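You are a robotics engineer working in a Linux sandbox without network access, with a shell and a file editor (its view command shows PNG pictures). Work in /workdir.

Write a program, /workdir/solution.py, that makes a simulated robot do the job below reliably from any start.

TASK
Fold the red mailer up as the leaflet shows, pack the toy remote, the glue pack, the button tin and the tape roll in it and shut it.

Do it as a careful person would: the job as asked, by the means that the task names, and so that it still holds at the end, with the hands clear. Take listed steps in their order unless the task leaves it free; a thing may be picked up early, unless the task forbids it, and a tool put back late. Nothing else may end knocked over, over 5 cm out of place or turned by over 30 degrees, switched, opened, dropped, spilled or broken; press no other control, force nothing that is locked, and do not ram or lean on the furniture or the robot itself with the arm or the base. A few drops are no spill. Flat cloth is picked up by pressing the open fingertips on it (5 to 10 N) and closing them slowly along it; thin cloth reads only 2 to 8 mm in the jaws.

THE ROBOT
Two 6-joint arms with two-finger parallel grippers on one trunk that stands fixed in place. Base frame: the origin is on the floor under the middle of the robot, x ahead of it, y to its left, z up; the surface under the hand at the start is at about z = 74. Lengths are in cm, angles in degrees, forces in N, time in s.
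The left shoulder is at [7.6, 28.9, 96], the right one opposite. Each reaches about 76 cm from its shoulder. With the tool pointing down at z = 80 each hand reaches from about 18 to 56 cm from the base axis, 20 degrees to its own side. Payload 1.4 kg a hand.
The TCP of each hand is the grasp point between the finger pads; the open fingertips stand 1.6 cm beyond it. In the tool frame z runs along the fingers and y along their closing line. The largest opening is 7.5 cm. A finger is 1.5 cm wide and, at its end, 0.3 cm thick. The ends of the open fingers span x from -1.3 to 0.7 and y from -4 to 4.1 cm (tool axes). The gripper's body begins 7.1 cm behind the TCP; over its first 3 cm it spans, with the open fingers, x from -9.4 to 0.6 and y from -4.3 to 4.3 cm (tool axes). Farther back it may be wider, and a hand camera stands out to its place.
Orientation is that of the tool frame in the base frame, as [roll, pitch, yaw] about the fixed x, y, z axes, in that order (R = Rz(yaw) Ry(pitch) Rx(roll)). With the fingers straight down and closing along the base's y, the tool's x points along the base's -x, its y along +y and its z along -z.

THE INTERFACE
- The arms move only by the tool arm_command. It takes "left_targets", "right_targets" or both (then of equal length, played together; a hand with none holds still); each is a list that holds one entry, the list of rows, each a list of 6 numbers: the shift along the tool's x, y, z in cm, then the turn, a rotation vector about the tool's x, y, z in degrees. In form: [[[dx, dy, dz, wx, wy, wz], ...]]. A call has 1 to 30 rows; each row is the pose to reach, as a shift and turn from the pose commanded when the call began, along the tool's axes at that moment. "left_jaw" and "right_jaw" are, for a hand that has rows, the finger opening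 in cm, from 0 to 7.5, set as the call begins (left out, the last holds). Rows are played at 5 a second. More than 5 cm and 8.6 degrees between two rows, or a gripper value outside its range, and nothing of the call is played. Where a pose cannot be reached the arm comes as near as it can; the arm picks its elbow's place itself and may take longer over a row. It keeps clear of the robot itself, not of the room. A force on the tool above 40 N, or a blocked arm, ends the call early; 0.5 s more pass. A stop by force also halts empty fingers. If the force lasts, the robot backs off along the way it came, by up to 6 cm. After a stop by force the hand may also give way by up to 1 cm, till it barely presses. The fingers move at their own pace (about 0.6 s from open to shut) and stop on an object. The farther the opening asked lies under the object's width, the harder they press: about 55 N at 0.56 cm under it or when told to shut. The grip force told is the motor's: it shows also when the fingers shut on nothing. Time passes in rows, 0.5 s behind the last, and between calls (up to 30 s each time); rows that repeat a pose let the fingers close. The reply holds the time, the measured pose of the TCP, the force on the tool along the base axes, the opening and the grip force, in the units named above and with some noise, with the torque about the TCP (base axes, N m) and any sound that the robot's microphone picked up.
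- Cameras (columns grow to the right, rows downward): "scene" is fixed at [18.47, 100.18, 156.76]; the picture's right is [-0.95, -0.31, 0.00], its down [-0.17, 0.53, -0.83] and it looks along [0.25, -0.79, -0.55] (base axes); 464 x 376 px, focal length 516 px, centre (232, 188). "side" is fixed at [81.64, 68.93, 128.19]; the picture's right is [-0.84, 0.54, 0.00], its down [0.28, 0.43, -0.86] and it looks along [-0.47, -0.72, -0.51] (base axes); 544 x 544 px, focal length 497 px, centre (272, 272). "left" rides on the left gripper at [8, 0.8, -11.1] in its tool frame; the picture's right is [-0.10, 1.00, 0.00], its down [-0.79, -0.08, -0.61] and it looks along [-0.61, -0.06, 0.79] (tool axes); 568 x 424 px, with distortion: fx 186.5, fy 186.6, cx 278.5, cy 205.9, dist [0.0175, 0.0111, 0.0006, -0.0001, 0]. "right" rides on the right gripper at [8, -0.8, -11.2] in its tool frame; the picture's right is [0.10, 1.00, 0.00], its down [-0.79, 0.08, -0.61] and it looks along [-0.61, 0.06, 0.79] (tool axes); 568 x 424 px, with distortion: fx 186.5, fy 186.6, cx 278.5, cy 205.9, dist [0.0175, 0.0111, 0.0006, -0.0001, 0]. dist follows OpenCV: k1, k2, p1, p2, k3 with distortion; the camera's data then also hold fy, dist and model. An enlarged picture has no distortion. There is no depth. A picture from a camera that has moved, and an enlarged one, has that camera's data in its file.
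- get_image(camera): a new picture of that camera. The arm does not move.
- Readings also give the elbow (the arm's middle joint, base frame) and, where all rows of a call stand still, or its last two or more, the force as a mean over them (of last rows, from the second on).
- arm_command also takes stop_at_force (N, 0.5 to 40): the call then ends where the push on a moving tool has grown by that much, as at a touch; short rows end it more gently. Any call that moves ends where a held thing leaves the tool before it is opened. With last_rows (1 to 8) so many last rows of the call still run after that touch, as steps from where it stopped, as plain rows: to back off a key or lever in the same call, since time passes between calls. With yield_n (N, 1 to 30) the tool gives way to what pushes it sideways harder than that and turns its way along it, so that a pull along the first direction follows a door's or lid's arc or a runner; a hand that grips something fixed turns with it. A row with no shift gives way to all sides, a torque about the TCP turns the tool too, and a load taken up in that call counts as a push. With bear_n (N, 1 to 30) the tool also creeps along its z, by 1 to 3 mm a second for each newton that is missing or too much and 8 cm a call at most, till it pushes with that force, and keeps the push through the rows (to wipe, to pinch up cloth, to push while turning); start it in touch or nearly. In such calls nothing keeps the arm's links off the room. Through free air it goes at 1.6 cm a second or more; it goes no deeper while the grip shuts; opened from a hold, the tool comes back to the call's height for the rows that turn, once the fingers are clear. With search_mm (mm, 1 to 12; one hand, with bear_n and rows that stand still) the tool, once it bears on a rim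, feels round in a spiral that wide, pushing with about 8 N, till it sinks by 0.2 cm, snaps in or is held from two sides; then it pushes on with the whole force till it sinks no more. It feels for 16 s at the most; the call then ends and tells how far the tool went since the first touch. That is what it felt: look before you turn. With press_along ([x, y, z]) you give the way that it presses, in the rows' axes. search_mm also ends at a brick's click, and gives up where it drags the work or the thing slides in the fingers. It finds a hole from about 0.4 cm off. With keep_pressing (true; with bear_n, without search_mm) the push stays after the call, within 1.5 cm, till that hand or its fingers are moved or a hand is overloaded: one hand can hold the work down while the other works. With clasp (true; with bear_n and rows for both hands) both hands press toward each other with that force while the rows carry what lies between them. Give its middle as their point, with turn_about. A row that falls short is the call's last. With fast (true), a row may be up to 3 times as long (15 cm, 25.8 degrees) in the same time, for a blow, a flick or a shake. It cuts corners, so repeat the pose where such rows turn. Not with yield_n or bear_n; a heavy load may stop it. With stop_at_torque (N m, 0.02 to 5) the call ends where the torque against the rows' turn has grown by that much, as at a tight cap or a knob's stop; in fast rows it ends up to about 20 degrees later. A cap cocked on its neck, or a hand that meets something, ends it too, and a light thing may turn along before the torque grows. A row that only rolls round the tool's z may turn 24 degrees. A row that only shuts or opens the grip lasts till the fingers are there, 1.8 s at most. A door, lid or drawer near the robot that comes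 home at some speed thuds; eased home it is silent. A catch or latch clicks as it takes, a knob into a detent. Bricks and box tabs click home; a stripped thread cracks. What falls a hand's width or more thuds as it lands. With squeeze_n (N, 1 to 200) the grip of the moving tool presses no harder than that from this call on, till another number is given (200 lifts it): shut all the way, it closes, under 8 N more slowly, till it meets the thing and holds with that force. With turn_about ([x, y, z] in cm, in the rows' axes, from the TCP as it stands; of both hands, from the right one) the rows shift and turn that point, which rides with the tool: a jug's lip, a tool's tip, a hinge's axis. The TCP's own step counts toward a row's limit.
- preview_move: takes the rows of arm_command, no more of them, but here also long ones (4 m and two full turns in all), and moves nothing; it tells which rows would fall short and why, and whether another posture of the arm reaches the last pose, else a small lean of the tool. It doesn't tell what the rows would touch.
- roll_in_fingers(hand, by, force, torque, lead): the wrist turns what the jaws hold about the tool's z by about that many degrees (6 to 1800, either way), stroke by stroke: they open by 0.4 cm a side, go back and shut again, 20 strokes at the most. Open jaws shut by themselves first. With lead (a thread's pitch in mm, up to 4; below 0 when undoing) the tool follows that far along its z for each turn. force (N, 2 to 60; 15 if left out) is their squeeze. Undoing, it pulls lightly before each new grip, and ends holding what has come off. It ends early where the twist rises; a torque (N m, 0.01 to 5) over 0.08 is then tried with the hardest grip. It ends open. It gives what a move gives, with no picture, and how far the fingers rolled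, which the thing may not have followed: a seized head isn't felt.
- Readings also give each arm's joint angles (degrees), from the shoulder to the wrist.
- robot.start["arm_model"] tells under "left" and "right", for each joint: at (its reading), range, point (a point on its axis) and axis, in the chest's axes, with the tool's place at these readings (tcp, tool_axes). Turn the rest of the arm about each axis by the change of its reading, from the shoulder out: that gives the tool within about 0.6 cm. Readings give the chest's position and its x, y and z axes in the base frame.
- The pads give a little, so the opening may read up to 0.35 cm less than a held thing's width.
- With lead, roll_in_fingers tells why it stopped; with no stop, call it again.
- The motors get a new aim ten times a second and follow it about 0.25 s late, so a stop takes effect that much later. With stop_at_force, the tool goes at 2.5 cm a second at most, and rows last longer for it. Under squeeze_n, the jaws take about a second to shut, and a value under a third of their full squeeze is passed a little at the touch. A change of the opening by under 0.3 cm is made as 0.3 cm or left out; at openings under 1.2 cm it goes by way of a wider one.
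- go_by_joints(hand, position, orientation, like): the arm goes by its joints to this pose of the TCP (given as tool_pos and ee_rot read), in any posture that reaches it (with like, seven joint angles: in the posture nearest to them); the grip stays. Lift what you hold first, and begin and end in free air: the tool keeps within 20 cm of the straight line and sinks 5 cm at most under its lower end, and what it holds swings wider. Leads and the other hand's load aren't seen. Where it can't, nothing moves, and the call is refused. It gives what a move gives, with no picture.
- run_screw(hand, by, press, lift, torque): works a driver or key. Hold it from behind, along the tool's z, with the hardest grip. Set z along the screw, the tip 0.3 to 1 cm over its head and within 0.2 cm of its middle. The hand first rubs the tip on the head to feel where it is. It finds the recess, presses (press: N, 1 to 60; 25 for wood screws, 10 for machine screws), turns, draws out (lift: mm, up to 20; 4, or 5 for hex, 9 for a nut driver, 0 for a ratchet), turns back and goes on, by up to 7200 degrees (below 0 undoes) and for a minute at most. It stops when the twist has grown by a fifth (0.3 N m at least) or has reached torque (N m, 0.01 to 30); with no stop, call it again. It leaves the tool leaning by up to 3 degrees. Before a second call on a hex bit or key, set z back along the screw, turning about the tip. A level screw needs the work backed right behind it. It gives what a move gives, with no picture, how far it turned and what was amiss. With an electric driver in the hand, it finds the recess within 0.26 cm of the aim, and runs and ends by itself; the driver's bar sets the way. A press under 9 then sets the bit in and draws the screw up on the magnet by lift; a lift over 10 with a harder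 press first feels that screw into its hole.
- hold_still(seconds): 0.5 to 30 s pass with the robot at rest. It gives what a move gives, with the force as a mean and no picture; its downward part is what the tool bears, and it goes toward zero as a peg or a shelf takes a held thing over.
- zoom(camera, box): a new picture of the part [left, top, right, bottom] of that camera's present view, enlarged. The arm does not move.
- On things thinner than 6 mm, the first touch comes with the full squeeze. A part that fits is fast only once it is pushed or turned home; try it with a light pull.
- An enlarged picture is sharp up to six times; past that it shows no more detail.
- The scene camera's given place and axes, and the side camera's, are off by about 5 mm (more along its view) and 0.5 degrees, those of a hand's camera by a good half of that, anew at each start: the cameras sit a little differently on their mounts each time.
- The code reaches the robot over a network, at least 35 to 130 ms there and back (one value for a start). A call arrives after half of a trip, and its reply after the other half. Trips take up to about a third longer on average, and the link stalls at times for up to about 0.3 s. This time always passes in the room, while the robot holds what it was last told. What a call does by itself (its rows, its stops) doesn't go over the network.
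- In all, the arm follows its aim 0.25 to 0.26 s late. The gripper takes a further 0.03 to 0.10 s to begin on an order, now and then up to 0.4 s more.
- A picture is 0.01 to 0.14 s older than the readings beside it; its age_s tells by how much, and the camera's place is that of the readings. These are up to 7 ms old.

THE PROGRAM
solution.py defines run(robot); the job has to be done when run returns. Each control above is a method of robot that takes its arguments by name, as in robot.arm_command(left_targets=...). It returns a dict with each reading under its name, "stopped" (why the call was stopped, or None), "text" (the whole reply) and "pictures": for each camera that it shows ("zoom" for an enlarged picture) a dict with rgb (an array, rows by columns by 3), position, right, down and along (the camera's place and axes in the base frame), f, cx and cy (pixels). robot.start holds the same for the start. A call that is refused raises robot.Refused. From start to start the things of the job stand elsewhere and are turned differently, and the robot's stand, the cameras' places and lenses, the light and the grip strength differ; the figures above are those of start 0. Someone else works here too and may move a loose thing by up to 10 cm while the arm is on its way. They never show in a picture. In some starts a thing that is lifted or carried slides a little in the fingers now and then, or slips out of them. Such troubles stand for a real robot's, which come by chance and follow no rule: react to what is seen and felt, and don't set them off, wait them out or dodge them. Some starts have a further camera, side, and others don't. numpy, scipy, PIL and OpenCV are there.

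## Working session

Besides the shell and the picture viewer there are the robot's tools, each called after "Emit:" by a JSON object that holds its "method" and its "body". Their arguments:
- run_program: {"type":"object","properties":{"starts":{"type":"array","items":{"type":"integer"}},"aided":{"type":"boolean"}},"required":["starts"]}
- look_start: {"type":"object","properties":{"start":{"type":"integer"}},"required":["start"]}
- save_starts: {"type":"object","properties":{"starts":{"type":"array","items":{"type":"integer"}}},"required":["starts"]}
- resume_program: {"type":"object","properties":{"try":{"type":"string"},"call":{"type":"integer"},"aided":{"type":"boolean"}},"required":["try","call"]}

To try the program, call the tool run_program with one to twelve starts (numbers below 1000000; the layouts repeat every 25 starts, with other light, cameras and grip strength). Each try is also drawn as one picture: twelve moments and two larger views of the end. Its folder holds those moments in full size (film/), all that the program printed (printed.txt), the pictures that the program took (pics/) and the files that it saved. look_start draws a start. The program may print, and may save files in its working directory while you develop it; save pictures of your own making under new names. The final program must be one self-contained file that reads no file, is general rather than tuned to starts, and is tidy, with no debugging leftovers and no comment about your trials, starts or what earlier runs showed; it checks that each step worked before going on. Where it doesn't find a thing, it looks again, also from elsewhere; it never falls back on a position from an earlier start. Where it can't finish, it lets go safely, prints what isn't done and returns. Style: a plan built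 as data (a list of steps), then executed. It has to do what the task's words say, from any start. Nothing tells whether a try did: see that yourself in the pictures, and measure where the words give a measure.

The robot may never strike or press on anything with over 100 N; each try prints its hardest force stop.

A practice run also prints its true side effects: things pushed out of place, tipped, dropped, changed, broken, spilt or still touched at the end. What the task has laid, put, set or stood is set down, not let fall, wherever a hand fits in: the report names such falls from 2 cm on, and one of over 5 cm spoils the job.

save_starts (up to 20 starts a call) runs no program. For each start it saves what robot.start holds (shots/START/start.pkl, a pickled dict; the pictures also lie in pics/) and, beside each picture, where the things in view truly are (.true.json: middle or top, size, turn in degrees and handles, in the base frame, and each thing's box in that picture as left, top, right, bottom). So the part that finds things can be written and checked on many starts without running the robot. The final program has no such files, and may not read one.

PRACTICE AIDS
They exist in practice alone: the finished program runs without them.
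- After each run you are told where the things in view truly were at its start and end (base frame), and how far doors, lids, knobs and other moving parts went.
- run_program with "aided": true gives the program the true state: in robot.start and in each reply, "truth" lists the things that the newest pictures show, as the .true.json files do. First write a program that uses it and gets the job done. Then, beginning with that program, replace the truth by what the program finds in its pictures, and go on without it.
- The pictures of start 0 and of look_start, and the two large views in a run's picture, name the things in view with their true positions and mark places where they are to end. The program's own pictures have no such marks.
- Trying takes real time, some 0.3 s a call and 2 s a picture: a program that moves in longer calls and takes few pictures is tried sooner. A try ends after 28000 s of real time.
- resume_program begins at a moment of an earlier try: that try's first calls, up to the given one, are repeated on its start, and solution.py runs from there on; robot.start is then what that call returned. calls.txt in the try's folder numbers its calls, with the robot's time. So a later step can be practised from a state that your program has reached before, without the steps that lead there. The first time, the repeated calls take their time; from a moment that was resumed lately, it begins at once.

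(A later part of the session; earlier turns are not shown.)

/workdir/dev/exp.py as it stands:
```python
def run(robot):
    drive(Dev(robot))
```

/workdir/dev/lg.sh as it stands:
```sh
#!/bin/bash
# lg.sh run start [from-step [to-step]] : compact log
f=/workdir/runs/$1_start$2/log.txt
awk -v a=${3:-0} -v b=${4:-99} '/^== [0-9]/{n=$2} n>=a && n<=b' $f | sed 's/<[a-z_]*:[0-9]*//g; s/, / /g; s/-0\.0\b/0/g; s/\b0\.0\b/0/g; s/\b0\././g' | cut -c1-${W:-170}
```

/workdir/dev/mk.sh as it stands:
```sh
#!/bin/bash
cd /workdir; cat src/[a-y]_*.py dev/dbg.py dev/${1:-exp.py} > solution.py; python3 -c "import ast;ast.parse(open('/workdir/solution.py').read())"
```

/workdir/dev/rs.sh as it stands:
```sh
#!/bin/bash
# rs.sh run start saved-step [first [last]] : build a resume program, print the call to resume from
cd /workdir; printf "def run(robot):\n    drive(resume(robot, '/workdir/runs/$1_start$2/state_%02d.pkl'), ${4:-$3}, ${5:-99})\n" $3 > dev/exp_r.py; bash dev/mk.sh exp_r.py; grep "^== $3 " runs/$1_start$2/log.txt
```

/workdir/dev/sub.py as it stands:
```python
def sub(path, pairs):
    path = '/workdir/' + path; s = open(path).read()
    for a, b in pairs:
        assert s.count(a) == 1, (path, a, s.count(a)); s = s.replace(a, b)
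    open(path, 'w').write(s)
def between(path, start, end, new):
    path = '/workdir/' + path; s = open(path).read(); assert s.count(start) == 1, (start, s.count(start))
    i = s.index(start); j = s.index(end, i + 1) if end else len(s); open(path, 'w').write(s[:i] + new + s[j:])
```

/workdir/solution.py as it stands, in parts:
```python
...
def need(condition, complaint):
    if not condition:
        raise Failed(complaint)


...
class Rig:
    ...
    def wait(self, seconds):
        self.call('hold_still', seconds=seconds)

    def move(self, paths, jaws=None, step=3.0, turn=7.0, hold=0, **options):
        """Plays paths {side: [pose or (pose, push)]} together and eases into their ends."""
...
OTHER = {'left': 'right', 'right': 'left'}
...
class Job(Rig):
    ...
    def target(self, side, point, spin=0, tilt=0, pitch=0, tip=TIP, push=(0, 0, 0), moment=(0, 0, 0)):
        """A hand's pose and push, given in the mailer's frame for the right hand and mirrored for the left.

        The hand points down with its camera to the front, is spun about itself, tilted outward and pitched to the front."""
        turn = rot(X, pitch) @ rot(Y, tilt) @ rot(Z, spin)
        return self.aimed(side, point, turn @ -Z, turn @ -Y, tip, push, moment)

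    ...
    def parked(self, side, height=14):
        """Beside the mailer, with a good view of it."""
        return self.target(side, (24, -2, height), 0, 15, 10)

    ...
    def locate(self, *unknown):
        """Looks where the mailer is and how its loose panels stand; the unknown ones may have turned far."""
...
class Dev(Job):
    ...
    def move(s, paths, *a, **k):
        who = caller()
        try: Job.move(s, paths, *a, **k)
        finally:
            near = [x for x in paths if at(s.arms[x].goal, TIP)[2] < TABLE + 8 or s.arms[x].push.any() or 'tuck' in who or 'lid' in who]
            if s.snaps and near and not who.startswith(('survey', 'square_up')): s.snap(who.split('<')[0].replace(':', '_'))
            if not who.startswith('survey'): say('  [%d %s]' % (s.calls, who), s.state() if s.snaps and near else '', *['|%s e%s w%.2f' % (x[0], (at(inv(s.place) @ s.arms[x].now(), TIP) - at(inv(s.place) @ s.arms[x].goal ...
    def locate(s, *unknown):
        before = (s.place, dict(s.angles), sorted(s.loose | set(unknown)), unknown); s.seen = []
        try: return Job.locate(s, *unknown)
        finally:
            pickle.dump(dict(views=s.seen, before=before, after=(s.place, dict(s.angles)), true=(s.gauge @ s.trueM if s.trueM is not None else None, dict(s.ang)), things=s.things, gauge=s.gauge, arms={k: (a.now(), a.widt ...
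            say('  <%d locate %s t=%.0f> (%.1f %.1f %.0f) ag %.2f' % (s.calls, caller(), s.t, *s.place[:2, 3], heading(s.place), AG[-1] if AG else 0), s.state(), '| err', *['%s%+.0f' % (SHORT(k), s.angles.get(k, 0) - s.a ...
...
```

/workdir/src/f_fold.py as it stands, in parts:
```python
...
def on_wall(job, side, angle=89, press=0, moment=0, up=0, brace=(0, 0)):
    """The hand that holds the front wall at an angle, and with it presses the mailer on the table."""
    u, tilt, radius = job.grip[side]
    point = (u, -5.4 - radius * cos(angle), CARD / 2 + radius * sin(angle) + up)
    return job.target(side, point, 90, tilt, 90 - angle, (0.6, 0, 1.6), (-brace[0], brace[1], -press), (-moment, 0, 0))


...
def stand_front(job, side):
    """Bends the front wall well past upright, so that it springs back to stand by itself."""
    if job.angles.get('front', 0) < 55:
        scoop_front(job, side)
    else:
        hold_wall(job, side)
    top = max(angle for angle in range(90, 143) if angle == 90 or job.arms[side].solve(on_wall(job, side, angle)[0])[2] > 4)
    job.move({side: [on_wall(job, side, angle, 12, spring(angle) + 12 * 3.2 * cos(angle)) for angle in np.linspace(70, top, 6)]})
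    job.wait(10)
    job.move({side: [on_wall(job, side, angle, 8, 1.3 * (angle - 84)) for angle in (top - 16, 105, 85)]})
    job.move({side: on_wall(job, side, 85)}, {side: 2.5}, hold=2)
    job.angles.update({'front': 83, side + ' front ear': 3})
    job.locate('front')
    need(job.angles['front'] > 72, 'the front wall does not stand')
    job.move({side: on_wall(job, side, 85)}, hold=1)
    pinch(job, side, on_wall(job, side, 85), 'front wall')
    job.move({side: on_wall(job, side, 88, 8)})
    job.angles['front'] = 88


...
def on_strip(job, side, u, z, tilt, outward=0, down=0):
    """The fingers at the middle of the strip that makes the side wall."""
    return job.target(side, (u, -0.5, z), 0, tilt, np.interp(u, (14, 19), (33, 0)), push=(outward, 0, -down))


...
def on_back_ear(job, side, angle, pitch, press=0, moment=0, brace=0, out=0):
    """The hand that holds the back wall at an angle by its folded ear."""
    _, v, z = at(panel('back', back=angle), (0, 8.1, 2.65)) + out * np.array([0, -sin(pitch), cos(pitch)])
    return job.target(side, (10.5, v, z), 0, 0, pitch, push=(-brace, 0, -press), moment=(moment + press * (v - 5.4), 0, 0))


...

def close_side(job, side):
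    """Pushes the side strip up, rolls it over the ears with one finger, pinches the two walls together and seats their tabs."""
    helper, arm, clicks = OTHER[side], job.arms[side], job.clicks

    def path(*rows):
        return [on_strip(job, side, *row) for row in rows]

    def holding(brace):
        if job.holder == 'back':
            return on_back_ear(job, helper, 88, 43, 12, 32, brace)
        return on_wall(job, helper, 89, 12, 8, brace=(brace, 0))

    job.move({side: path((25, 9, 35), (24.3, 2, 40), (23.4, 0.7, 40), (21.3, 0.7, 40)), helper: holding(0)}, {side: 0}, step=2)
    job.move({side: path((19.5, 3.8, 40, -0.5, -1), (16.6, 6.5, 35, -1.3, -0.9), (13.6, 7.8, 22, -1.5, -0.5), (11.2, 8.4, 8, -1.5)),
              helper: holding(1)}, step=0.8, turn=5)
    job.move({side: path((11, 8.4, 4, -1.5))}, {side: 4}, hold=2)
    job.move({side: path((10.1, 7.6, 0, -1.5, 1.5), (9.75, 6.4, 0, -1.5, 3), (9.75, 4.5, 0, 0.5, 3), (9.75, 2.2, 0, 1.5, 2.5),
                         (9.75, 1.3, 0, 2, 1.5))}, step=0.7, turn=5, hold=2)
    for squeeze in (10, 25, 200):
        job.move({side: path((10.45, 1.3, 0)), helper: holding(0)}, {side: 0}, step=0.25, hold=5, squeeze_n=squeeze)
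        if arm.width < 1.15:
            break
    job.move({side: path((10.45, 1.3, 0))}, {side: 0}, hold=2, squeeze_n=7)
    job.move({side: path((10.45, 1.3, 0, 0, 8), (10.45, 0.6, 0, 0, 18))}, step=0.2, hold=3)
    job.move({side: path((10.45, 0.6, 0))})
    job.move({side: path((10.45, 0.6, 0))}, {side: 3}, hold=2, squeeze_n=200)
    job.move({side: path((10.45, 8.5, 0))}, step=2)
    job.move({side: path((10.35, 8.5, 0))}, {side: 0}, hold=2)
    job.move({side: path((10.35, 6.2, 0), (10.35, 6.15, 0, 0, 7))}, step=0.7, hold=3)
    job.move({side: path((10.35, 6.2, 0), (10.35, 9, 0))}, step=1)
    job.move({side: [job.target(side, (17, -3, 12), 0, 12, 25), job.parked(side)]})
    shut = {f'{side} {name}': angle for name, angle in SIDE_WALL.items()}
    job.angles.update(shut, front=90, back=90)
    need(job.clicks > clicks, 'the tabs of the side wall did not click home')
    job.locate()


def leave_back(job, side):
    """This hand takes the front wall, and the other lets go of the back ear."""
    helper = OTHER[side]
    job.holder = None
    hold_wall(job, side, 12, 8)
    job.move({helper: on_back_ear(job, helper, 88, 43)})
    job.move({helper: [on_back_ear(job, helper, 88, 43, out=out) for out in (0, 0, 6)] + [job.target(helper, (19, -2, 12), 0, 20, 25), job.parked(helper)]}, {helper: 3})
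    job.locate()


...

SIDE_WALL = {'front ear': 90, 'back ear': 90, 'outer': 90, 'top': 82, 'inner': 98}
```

View /tmp/a.png

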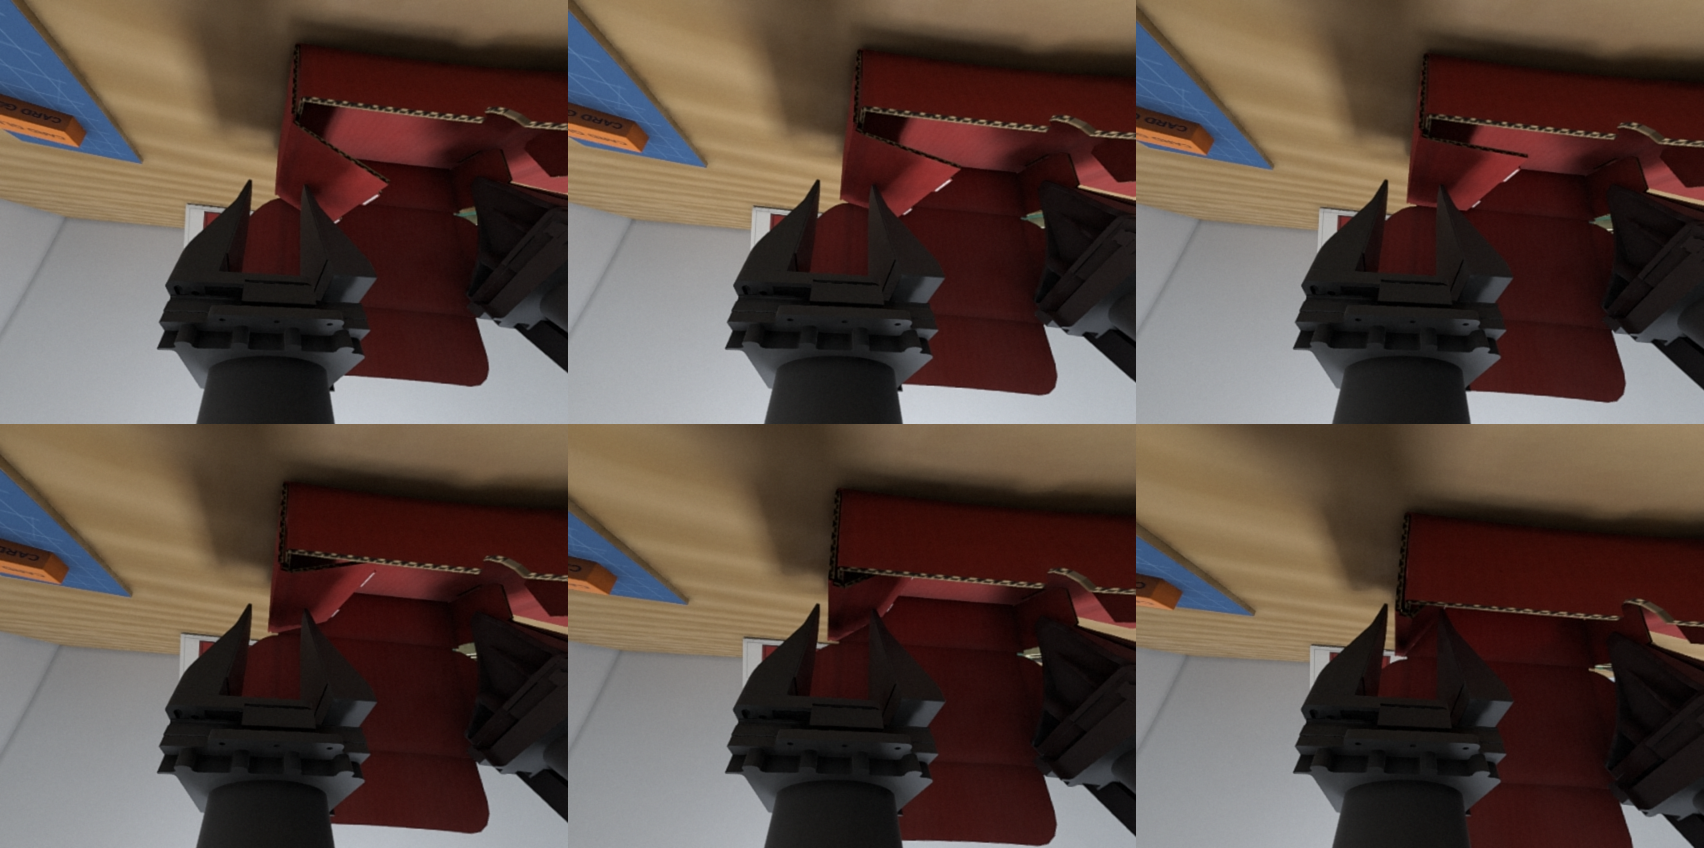

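```bash
cd /workdir; python3 - <<'E'
exec(open('/workdir/dev/sub.py').read())
between('src/f_fold.py','def close_side(job, side):','def leave_back(','''def close_side(job, side):
    """Pushes the side strip up, rolls it over the ears with one finger, pinches the two walls together and seats their tabs."""
    helper, arm, clicks = OTHER[side], job.arms[side], job.clicks

    def path(*rows):
        return [on_strip(job, side, *row) for row in rows]

    def holding(brace):
        if job.holder == 'back':
            return on_back_ear(job, helper, 88, 43, 12, 32, brace)
        return on_wall(job, helper, 89, 12, 8, brace=(brace, 0))

    def tabs_catch():
        between = path((10.45, 1.1, 0))
        for squeeze in (10, 25, 200):
            job.move({side: between, helper: holding(0)}, {side: 0}, step=0.25, hold=5, squeeze_n=squeeze)
            if arm.width < 1.15:
                break
        job.move({side: between}, {side: 3}, hold=2)
        job.move({side: between}, {side: 0}, hold=8, squeeze_n=2.5)
        caught = arm.width < 1.35
        job.move({side: between}, {side: 3}, hold=2, squeeze_n=200)
        return caught

    job.move({side: path((25, 9, 35), (24.3, 2, 40), (23.4, 0.7, 40), (21.3, 0.7, 40)), helper: holding(0)}, {side: 0}, step=2)
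    job.move({side: path((19.5, 3.8, 40, -0.5, -1), (16.6, 6.5, 35, -1.3, -0.9), (13.6, 7.8, 22, -1.5, -0.5), (11.2, 8.4, 8, -1.5)),
              helper: holding(1)}, step=0.8, turn=5)
    job.move({side: path((11, 8.4, 4, -1.5))}, {side: 4}, hold=2)
    job.move({side: path((10.1, 7.6, 0, -1.5, 1.5), (9.75, 6.4, 0, -1.5, 3.5), (9.75, 5.5, 0, -1, 4), (9.75, 4.5, 0, 0.5, 3))}, step=SLOW)
    for _ in range(3):
        job.move({side: path((9.75, 2.2, 0, 1.5, 2.5), (9.75, 1.1, 0, 2, 1.5))}, step=0.5, hold=2)
        if tabs_catch():
            break
        job.move({side: path((9.9, 3.5, 0), (9.7, 5.6, 15, -1.5), (9.8, 6.1, 22, -1.5))}, step=0.7, turn=5)
        job.move({side: path((9.8, 5.5, 20, -2, 6), (9.8, 5, 14, -2, 9))}, step=0.15, turn=2, hold=10)
        job.move({side: path((9.75, 4, 0, 0.5, 4))}, {side: 3.6}, step=0.3, turn=3)
    job.move({side: path((10.45, 8.5, 0))}, step=2)
    job.move({side: path((10.35, 8.5, 0))}, {side: 0}, hold=2)
    job.move({side: path((10.35, 6.2, 0), (10.35, 6.15, 0, 0, 8))}, step=0.7, hold=3)
    job.move({side: path((10.35, 6.2, 0), (10.35, 9, 0))}, step=1)
    job.move({side: [job.target(side, (17, -3, 12), 0, 12, 25), job.parked(side)]})
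    need(job.clicks > clicks, 'the tabs of the side wall did not click home')
    job.angles.update({f'{side} {name}': angle for name, angle in SIDE_WALL.items()}, front=88, back=88)
    job.locate()


''')
sub('src/f_fold.py',[("SIDE_WALL = {","SLOW = 0.15\nSIDE_WALL = {"),("    job.wait(10)\n","    job.wait(25)\n"),("[2] > 4)","[2] > 3)")])
E
dev/rs.sh 071 3 12 14 16; echo "SLOW = 0.9" >> solution.py
```

```text
== 12 roll the right side wall in call 314 t 384
```

Emit:
{"method": "resume_program", "body": {"try": "071_start3", "call": 314, "aided": true}}

```text
start 3: the program ran to its end; ended at 419 s after 27 calls; force stops 0; side effects: mailer left back ear is still touched; picture: runs/074_start3/film.png
truly, at the start (base frame, cm): red mailer middle [38.8, -1.6, 74.1], turned -68.0 degrees; toy remote middle [60.8, 41.3, 75.7], turned 68.0 degrees; red mailer inside top [39.1, -1.4, 74.3], turned -68.0 degrees; glue pack middle [45.5, -34.9, 75.8], turned -104.0 degrees; button tin middle [34.5, -33.7, 75.8], turned -96.0 degrees; tape roll middle [55.5, 29.4, 75.7], turned 156.0 degrees; red mailer right front ear middle [36.1, -16.6, 74.1], turned to -0.0 degrees (shut 90.0, open 0.0); red mailer front wall middle [31.1, -4.7, 74.1], turned to -0.0 degrees (shut 90.0, open 0.0); red mailer right outer wall middle [44.0, -14.3, 74.1], turned to -0.0 degrees (shut 90.0, open 0.0); red mailer right wall top middle [45.2, -17.3, 74.1], turned to 0.0 degrees (shut 90.0, open 0.0); red mailer right inner wall middle [46.4, -20.2, 74.1], turned to 0.0 degrees (shut 90.0, open 0.0); red mailer left front ear middle [26.3, 7.2, 74.1], turned to -0.0 degrees (shut 90.0, open 0.0); red mailer right back ear middle [51.2, -10.4, 74.1], turned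 to 0.0 degrees (shut 90.0, open 0.0); red mailer back wall middle [46.5, 1.6, 74.1], turned to -0.0 degrees (shut 90.0, open 0.0); red mailer left outer wall middle [33.6, 11.2, 74.1], turned to -0.0 degrees (shut 90.0, open 0.0); goods board middle [39.5, -34.2, 74.4], turned -96.0 degrees
truly, at the end (base frame, cm): red mailer middle [39.3, -1.3, 74.2], turned -82.0 degrees; toy remote middle [60.8, 41.3, 75.7], turned 68.0 degrees; red mailer inside top [39.7, -1.2, 74.3], turned -82.0 degrees; glue pack middle [45.5, -34.9, 75.8], turned -104.0 degrees; button tin middle [34.5, -33.7, 75.8], turned -96.0 degrees; tape roll middle [55.5, 29.4, 75.7], turned 156.0 degrees; red mailer left back ear middle [41.0, 9.6, 77.0], turned to 89.0 degrees (shut 90.0, open 0.0); red mailer left outer wall middle [37.5, 12.3, 74.6], turned to 8.3 degrees (shut 90.0, open 0.0); red mailer left front ear middle [34.3, 8.8, 77.3], turned to 85.8 degrees (shut 90.0, open 0.0); red mailer left wall top middle [37.1, 15.5, 75.1], turned to 3.5 degrees (shut 90.0, open 0.0); red mailer left lid wing middle [43.2, 11.2, 85.3], turned to 1.3 degrees (shut 90.0, open 0.0); red mailer left inner wall middle [36.6, 18.6, 75.8], turned to 1.2 degrees (shut 90.0, open 0.0); red mailer back wall middle [44.7, -0.5, 77.1], turned to 88.8 degrees (shut 90.0, open 0.0); red mailer lid middle [44.8, -0.5, 85.2], turned to 0.4 degrees (shut 90.0, open 0.0); red mailer front wall middle [33.4, -2.0, 77.0], turned to 79.6 degrees (shut 90.0, open 0.0); red mailer right wall top middle [41.2, -15.7, 79.0], turned to 30.9 degrees (shut 90.0, open 0.0)
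truly, parts that move: red mailer right front ear turns from 90 (shut) to 0 (open) degrees: -0 at the start, -0 to 90.3 on the way, 86 at the end; red mailer front wall turns from 90 (shut) to 0 (open) degrees: -0 at the start, -0 to 79.6 on the way, 79.6 at the end; red mailer right outer wall turns from 90 (shut) to 0 (open) degrees: -0 at the start, -0 to 90.5 on the way, 50.6 at the end; red mailer right wall top turns from 90 (shut) to 0 (open) degrees: 0 at the start, 0 to 58 on the way, 30.9 at the end; red mailer right inner wall turns from 90 (shut) to 0 (open) degrees: 0 at the start, 0 to 122.8 on the way, 70.2 at the end; red mailer left front ear turns from 90 (shut) to 0 (open) degrees: -0 at the start, -0 to 85.9 on the way, 85.8 at the end; red mailer right back ear turns from 90 (shut) to 0 (open) degrees: 0 at the start, 0 to 90.4 on the way, 87.9 at the end; red mailer back wall turns from 90 (shut) to 0 (open) degrees: -0 at the start, -0 to 88.8 on the way, 88.8 at the end
step 14 roll the right side wall in call 340 Failed('the tabs of the side wall did not click home')
```

```bash
cd /workdir; W=215 dev/lg.sh 074 3 14 | sed 's/LFE=8. //; s/RFE=.. //; s/[LR]BE=.. //; s/LO=. //; s/LT=. //; s/front=8. //; s/back=8. //; s/ |. e[^|]*w0.2.$//' | grep -v "^  File\|^Trace\|^    "
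```

```text
== 14 roll the right side wall in call 314 t 384
  [316 close_side:24] RBE=90 d(0 0 -0) |r e[.1 -.1 0] w0.00
  [318 close_side:25] RO=86 RT=13 RI=4 d(-.1 -.1 -0) |r e[-.5 .1 .2] w0.00
  [320 close_side:27] RBE=90 RO=90 RT=23 RI=9 d(-.2 -.3 -1) |r e[.3 -.2 0] w3.99
  [322 close_side:28] RO=86 RT=56 RI=74 d(-.2 -.3 -1) |r e[-.3 .2 .2] w4.03
  [324 close_side:30] RO=89 RT=56 RI=107 d(-.2 -.3 -1) |r e[.5 -.4 -.4] w4.03
  [326 tabs_catch:3] RBE=90 RO=90 RT=55 RI=123 d(-.2 -.1 -0) |r e[-.3 -.1 .1] w1.22
  [328 tabs_catch:3] RBE=90 RO=90 RT=58 RI=122 d(-.1 -.1 -0) |r e[-.1 -.1 .1] w0.86
  [330 tabs_catch:6] RO=90 RT=51 RI=117 d(-.1 -.1 -0) |r e[-.1 -.1 .1] w2.97
  [332 tabs_catch:7] RBE=90 RO=90 RT=54 RI=121 d(-.1 0 -0) |r e[-.3 0 .1] w1.25
  [334 tabs_catch:9] RO=90 RT=50 RI=116 d(-.1 0 -0) |r e[-.2 0 .1] w2.97
  [335 close_side:36]  |r e[.1 0 0] w2.97
  [336 close_side:37]  |r e[0 -.1 .1] w0.00
  [338 close_side:38] RO=50 RT=34 RI=84 d(0 .1 2) |r e[-.3 .5 .7] w0.00
  [339 close_side:39]  |r e[0 0 0] w0.00
  [340 close_side:40]  |r e[0 0 0] w0.00
<run_path>.Failed: the tabs of the side wall did not click home
```

```bash
cd /workdir; wc -l src/*.py dev/dbg.py dev/exp.py; cat src/a_geo.py src/b_box.py src/c_arm.py
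```

```text
  104 src/a_geo.py
   48 src/b_box.py
  227 src/c_arm.py
  190 src/d_eye.py
  197 src/e_job.py
  368 src/f_fold.py
   73 src/h_pack.py
  110 src/i_shut.py
   31 src/y_plan.py
  106 dev/dbg.py
    2 dev/exp.py
 1456 total
import cmath
import math
import re

import cv2
import numpy as np
from scipy.optimize import least_squares
from scipy.spatial.transform import Rotation

TABLE = 74.0
SIDES = ('left', 'right')
X, Y, Z = np.eye(3)


# ---------------------------------------------------------------- geometry

def unit(v):
    v = np.asarray(v, float)
    return v / math.sqrt(v @ v)


def sin(degrees):
    return math.sin(math.radians(degrees))


def cos(degrees):
    return math.cos(math.radians(degrees))


def wrap(degrees, period=360):
    return (degrees + period / 2) % period - period / 2


def rot(axis, degrees):
    return cv2.Rodrigues(unit(axis) * math.radians(degrees))[0]


def rotvec(R):
    return np.degrees(Rotation.from_matrix(R).as_rotvec())


def pose(p, R=None):
    T = np.eye(4)
    T[:3, 3] = p
    if R is not None:
        T[:3, :3] = R
    return T


def about(point, axis, degrees):
    """The turn about a line."""
    R = rot(axis, degrees)
    return pose(point - R @ point, R)


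def nudge(x):
    """The pose of a shift and a rotation vector in degrees."""
    return pose(x[:3], cv2.Rodrigues(np.radians(np.asarray(x[3:6], float)))[0])


def inv(T):
    return pose(-T[:3, :3].T @ T[:3, 3], T[:3, :3].T)


def at(T, p):
    return np.asarray(p, float) @ T[:3, :3].T + T[:3, 3]


def aim(z, x):
    """The orientation with this z axis and its x axis nearest to x."""
    z = unit(z)
    x = unit(np.asarray(x, float) - z * np.dot(z, x))
    return np.column_stack([x, np.cross(z, x), z])


def blend(A, B, s):
    turn = np.radians(rotvec(A[:3, :3].T @ B[:3, :3]))
    return pose(A[:3, 3] + s * (B[:3, 3] - A[:3, 3]), A[:3, :3] @ cv2.Rodrigues(s * turn)[0])


def gap(A, B):
    """Distance and angle between two poses."""
    cosine = (np.trace(A[:3, :3].T @ B[:3, :3]) - 1) / 2
    return np.linalg.norm(A[:3, 3] - B[:3, 3]), math.degrees(math.acos(min(1, max(-1, cosine))))


def near(A, B, distance, angle):
    return all(np.less(gap(A, B), (distance, angle)))


def squared(columns):
    """The rotation matrix nearest to three rounded axes."""
    u, _, v = np.linalg.svd(np.column_stack(columns))
    return u @ v


def on_table(x, y, yaw):
    return pose([x, y, TABLE], rot(Z, yaw))


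def heading(T):
    return math.degrees(math.atan2(T[1, 0], T[0, 0]))


# ---------------------------------------------------------------- the mailer
# Mailer frame: the origin lies under the middle of the floor, x points to the right side wall, y to the lid.

CARD = 0.3
# name: (parent, a point of the crease, the crease's axis, outline of the right half or of the right-hand flap)
MIDDLE_PANELS = {
    'floor': (None, None, None, [(10.8, -5.4), (10.8, 5.4)]),
    'front': ('floor', (0, -5.4), -X, [(0, -10.1), (0.55, -10.25), (0.92, -10.6), (1.06, -11.15), (10.5, -11.15), (10.5, -5.4)]),
    'back': ('floor', (0, 5.4), X, [(10.5, 5.4), (10.5, 11.2)]),
    'lid': ('back', (0, 11.2), X, [(9.68, 11.2), (9.68, 21.67)]),
    'tuck': ('lid', (0, 21.67), X, [(9.2, 21.67), (9.2, 24.7), (8.95, 25.7), (8.2, 26.48), (7.2, 26.75)]),
}
FLAPS = {
    'front ear': ('front', (10.5, 0), -Y, [(10.5, -5.55), (10.5, -11), (12.9, -10.8), (15.35, -9.4), (15.35, -5.95), (15.05, -5.55)]),
    'back ear': ('back', (10.5, 0), -Y, [(10.5, 11), (10.5, 5.55), (15.05, 5.55), (15.35, 5.95), (15.35, 9.4), (12.9, 10.8)]),
    'outer': ('floor', (10.8, 0), -Y, [(10.8, 5.5), (10.8, -5.5), (16.63, -5.5), (16.63, 5.5)]),
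    'top': ('outer', (16.63, 0), -Y, [(16.63, 5.13), (16.63, -5.13), (17.3, -5.1), (17.3, 5.1)]),
    'inner': ('top', (17.3, 0), -Y, [(17.3, 5.1), (17.3, -5.1), (22.7, -4.8), (22.7, 4.8)]),
    'wing': ('lid', (9.65, 0), -Y, [(9.68, 20.85), (9.68, 11.35), (10.6, 11.5), (11.6, 12.1), (12.6, 13.05), (13.6, 14.35),
                                   (14.5, 15.8), (14.5, 19.2)]),
}


def build_panels():
    """All panels as name: (parent, crease point, crease axis, anticlockwise outline), parents first."""
    panels = {}
    for name, (parent, point, axis, half) in MIDDLE_PANELS.items():
        outline = half + [(-u, v) for u, v in half[::-1] if u]
        panels[name] = (parent, point and np.array([*point, CARD / 2]), axis, np.array(outline, float))
    for side, s in (('left', -1), ('right', 1)):
        for name, (parent, point, axis, outline) in FLAPS.items():
            parent = parent if parent in MIDDLE_PANELS else f'{side} {parent}'
            panels[f'{side} {name}'] = (parent, np.array([s * point[0], 0, CARD / 2]), s * axis, np.array(outline)[::s] * (s, 1))
    return panels


PANELS = build_panels()


def panel_poses(place, angles):
    """For each panel the pose that carries it from the flat blank to where it is folded to."""
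    poses = {}
    for name, (parent, point, axis, _) in PANELS.items():
        angle = angles.get(name, 0)
        poses[name] = place if parent is None else poses[parent] @ about(point, axis, angle) if angle else poses[parent]
    return poses


# ---------------------------------------------------------------- the arms

JOINTS = [0, 1, 3, 4, 5, 6]
PLAY = np.array([0.39, 0.36, 0.25, 0.55, 0.6, 0.65])          # degrees that friction holds a free joint back by
DRAG = np.array([0.1, 0.11, 0.12, 0.3, 1.0, 0.7])             # and more for each N m that its motor gives
SAG = np.array([0, -0.015, -0.035, -0.1, -0.25, 0])           # degrees it trails by for each N m of the arm's weight
LEAD = np.array([0, 0, 0, 0.45, 0.45, 0.45])                  # rows by which a joint follows later than the shoulder
GIVE = np.degrees(1 / np.array([80, 80, 80, 10, 10, 10.]))     # degrees a joint gives for each N m
FLEX = 0.1 * GIVE                                             # the give that the readings do not show
TIP = np.array([0, 0, 1.6])                                   # between the fingertips, tool frame
FREE = np.zeros(6)                                            # a push: force (N) and moment about TIP (N cm), base axes
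USUAL_ERRORS = np.r_[np.zeros(6), 0, 0.09, 0, 0.7, 1.2, 0, np.zeros(12)]


class Failed(Exception):
    """A step did not work."""


def need(condition, complaint):
    if not condition:
        raise Failed(complaint)


def read_pose(reply, side):
    return pose(reply[side + '_tool_pos'], Rotation.from_euler('xyz', reply[side + '_ee_rot'], degrees=True).as_matrix())


def camera_pose(picture):
    return pose(picture['position'], squared([picture['right'], picture['down'], picture['along']]))


class Linkage:
    """Forward and inverse kinematics of one arm, from the model that the robot gives."""

    def __init__(self, start, side):
        model, chest = start['arm_model'][side], np.array(start['chest position'])
        self.q0 = np.array(model['at'])[JOINTS]
        self.range = np.array(model['range'])[JOINTS]
        self.point = np.array(model['point'])[JOINTS] + chest
        self.axis = np.array([unit(model['axis'][i]) for i in JOINTS])
        self.tool = pose(np.array(model['tcp']) + chest, squared(model['tool_axes']))
        wrist = self.point[5] + self.axis[5] * (self.axis[5] @ (self.point[4] - self.point[5]))
        self.wrist = at(inv(self.tool), wrist)
        self.roll = self.tool[:3, :3].T @ self.axis[5]
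        self.normal = self.axis[1] * np.sign(self.axis[1] @ np.cross(Z, self.point[1] - self.point[0]))
        out = np.cross(self.normal, Z)
        self.azimuth = math.atan2(out[1], out[0])
        plane = [complex((p - self.point[0]) @ out, p[2]) for p in (*self.point[1:4], wrist)]
        self.shoulder, self.links = plane[0], np.diff(plane)
        self.hand = cmath.phase(complex(self.axis[5] @ out, self.axis[5][2]))
        self.swing = math.acos(self.axis[5] @ self.normal)
        self.signs = np.sign([self.axis[0][2], *(self.axis[1:4] @ self.normal), -np.cross(self.axis[4], self.axis[5]) @ self.normal])

    def forward(self, q):
        """The tool's pose, and a point and the direction of each joint's axis."""
        R, shift, points, axes = np.eye(3), np.zeros(3), [], []
        for axis, point, angle in zip(self.axis, self.point, np.radians(q - self.q0)):
            points.append(R @ point + shift)
            axes.append(R @ axis)
            R = R @ cv2.Rodrigues(axis * angle)[0]
            shift = points[-1] - R @ point
        return pose(shift, R) @ self.tool, np.array(points), np.array(axes)

    def inverse(self, T):
        """Joint angles for a pose, and the margin (degrees) to the nearest limit, below zero if out of reach."""
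        wrist, roll = at(T, self.wrist) - self.point[0] * (1, 1, 0), T[:3, :3] @ self.roll
        azimuth = math.atan2(wrist[1], wrist[0])
        c, s = math.cos(azimuth), math.sin(azimuth)
        pitch = self.hand - cmath.phase(complex(roll[0] * c + roll[1] * s, roll[2]))
        upper, fore, last = self.links
        span = complex(wrist[0] * c + wrist[1] * s, wrist[2]) - last * cmath.exp(-1j * pitch) - self.shoulder
        cosine = (abs(span) ** 2 - abs(upper) ** 2 - abs(fore) ** 2) / (2 * abs(upper) * abs(fore))
        elbow = cmath.phase(fore / upper) + math.acos(min(0.985, max(-1, cosine)))
        lift = cmath.phase((upper + fore * cmath.exp(-1j * elbow)) / span)
        swing = math.acos(min(1, max(-1, roll[1] * c - roll[0] * s))) - self.swing
        turns = np.array([azimuth - self.azimuth, lift, elbow, pitch - lift - elbow, swing])
        R = cv2.Rodrigues(Z * turns[0])[0] @ cv2.Rodrigues(self.normal * pitch)[0]
        R = R @ cv2.Rodrigues(self.axis[4] * self.signs[4] * swing)[0]
        rest = R.T @ T[:3, :3] @ self.tool[:3, :3].T
        spin = math.atan2(np.array([rest[2, 1] - rest[1, 2], rest[0, 2] - rest[2, 0], rest[1, 0] - rest[0, 1]]) @ self.axis[5],
                          np.trace(rest) - 1)
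        q = wrap(self.q0 + np.degrees(np.append(turns * self.signs, spin)))
        return q, min(np.min(q - self.range[:, 0]), np.min(self.range[:, 1] - q), 100 * (0.985 - cosine))


def joint_torques(points, axes, where, force):
    """Torque (N m) on each joint from a force at a place."""
    arm = where - points
    return (axes[:, 0] * (arm[:, 1] * force[2] - arm[:, 2] * force[1]) + axes[:, 1] * (arm[:, 2] * force[0] - arm[:, 0] * force[2])
            + axes[:, 2] * (arm[:, 0] * force[1] - arm[:, 1] * force[0])) / 100


def weight_torques(T, points, axes):
    """Torque on each joint from the arm's own weight."""
    masses = (((points[1] + points[2]) / 2, 1.2, 1), ((points[2] + points[3]) / 2, 0.9, 2), (points[4], 0.8, 3),
              (at(T, [-4.4, 0, -9]), 0.7, 5))
    return sum(joint_torques(points, axes, centre, -9.8 * mass * Z) * (np.arange(6) <= last) for centre, mass, last in masses)


class Arm(Linkage):
    """One arm: its readings, what it was last told, and how its true pose departs from the readings."""

    def __init__(self, start, side):
        super().__init__(start, side)
        self.side, self.sign = side, 1 if side == 'right' else -1
        self.errors = USUAL_ERRORS                            # joint offsets, joint flex, camera mount, arm mount
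        self.read_in(start)
        self.mount = inv(self.read) @ camera_pose(start['pictures'][side])
        self.heading, self.play, self.told = np.zeros(6), 2 * PLAY, self.read
        self.goal, self.push, self.planned = self.now(), FREE, self.q

    def read_in(self, reply):
        self.q = np.array(reply[self.side + '_joint angles'])[JOINTS]
        self.read = read_pose(reply, self.side)
        self.width = reply[self.side + '_gripper_width']

    def true_pose(self, q, errors, load=0):
        """Where the tool is at these joint readings, under a load given as joint torques."""
        bent = q + errors[:6] + errors[6:12] * weight_torques(*self.forward(q)) + FLEX * load
        middle = pose([42, 0, TABLE])
        return middle @ nudge(errors[18:]) @ inv(middle) @ self.forward(bent)[0]

    def load(self):
        """Torque on each joint from what the tool touches, as far as it exceeds the joint's friction."""
        lag = self.inverse(self.read)[0] - self.inverse(self.told)[0]
        return (lag - np.clip(lag, -self.play, self.play)) / GIVE

    def now(self):
        return self.true_pose(self.q, self.errors, self.load()) @ inv(self.forward(self.q)[0]) @ self.read

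    def solve(self, goal, push=FREE):
        """Joint readings at which the tool is truly at goal while it pushes, the torques of that push, and the margin."""
        q, margin = self.inverse(goal)
        for _ in range(2):
            T, points, axes = self.forward(q)
            torques = joint_torques(points, axes, at(T, TIP), push[:3]) + axes @ push[3:] / 100
            q, margin = self.inverse(T @ inv(self.true_pose(q, self.errors, -torques)) @ goal)
        return q, torques, margin

    def orders(self, aims):
        """The poses to tell for a run of aims, with the slow wrist joints led ahead."""
        aimed, q = np.array(aims).transpose(1, 0, 2)
        aimed = aimed + LEAD * np.diff(q, axis=0, append=q[-1:])
        return [self.forward(row)[0] for row in np.clip(aimed, self.range[:, 0] + 2.5, self.range[:, 1] - 2.5)]


class Rig:
    """Moves the arms to true poses, making up for friction, sag and the give of the joints."""

    def __init__(self, robot):
        self.robot = robot
        self.arms = {side: Arm(robot.start, side) for side in SIDES}
        self.clicks, self.in_step = 0, True

    def call(self, name, **arguments):
        reply = getattr(self.robot, name)(**arguments)
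        if 'left_tool_pos' in reply:
            for arm in self.arms.values():
                arm.read_in(reply)
        self.clicks += reply['text'].count('click')
        return reply

    def wait(self, seconds):
        self.call('hold_still', seconds=seconds)

    def move(self, paths, jaws=None, step=3.0, turn=7.0, hold=0, **options):
        """Plays paths {side: [pose or (pose, push)]} together and eases into their ends."""
        legs = {}
        for side, path in paths.items():
            arm, path = self.arms[side], path if isinstance(path, list) else [path]
            legs[side] = [(arm.goal, arm.push)] + [p if isinstance(p, tuple) else (p, FREE) for p in path]
            if not arm.push.any():
                arm.planned = arm.q
        count = max(map(len, legs.values()))
        legs = {side: path + path[-1:] * (count - len(path)) for side, path in legs.items()}
        rows = {side: [] for side in paths}
        for i in range(count - 1):
            sizes = np.array([(*gap(path[i][0], path[i + 1][0]), np.linalg.norm((path[i][1] - path[i + 1][1])[:3]))
                              for path in legs.values()])
            parts = max(1, math.ceil((sizes / (step, turn, 5)).max() - 1e-6))
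            shares = list(np.arange(1, parts + 1) / parts)
            if i == count - 2 and (sizes[:, :2] / parts > (0.7, 2.5)).any():
                shares[-1:] = 1 - 0.4 / parts, 1 - 0.1 / parts, 1
            for side, path in legs.items():
                (A, a), (B, b) = path[i:i + 2]
                rows[side] += [self.row(self.arms[side], blend(A, B, s), a + s * (b - a)) for s in shares]
        for side, width in (jaws or {}).items():
            options[side + '_jaw'] = float(width)
        self.play({side: self.arms[side].orders(aims + aims[-1:] * hold) for side, aims in rows.items()}, options)

    def row(self, arm, goal, push):
        """The joint readings to aim at so that the arm comes to goal and pushes there, and those it will then have."""
        q, torques, arm.margin = arm.solve(goal, push)
        arm.heading = np.clip(arm.heading + (q - arm.planned) / 0.15, -1, 1)
        weight = weight_torques(*arm.forward(q))
        arm.goal, arm.push, arm.planned, arm.play = goal, push, q, PLAY + DRAG * abs(torques - weight)
        return q + GIVE * torques + arm.play * arm.heading + SAG * weight, q

    def play(self, poses, options):
        rows = {side: [self.arms[side].told] for side in poses}
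        for targets in zip(*poses.values()):
            sizes = [gap(done[-1], target) for done, target in zip(rows.values(), targets)]
            parts = max(1, math.ceil((np.array(sizes) / (4.8, 8.4)).max()))
            for done, target in zip(rows.values(), targets):
                done += [blend(done[-1], target, s) for s in np.arange(1, parts + 1) / parts]
        count = len(next(iter(rows.values())))
        for first in range(1, count, 30):
            arguments = dict(options)
            for side, path in rows.items():
                arm = self.arms[side]
                shifts = [inv(arm.told) @ T for T in path[first:first + 30]]
                arguments[side + '_targets'] = [[[*D[:3, 3].tolist(), *rotvec(D[:3, :3]).tolist()] for D in shifts]]
                arm.told = path[first:first + 30][-1]
            reply = self.call('arm_command', **arguments)
            short = 'out of reach' in reply['text']
            if reply['stopped'] and 'left the tool' in reply['text'] and not short:
                row = min(first + int(re.search(r'row (\d+)', reply['text'])[1]) - 1, count - 1)
                rest = {side: rows[side][row:] if side in rows else [arm.told] * (count - row) for side, arm in self.arms.items()}
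                for arm in self.arms.values():
                    arm.told = arm.read
                return self.play(rest, options)
            if reply['stopped'] or short:
                for arm in map(self.arms.get, SIDES if reply['stopped'] else rows):
                    arm.told = arm.read
                    arm.goal, arm.push, arm.planned = arm.now(), FREE, arm.q
                self.in_step = bool(reply['stopped'])
                raise Failed('an arm was stopped on its way')
```

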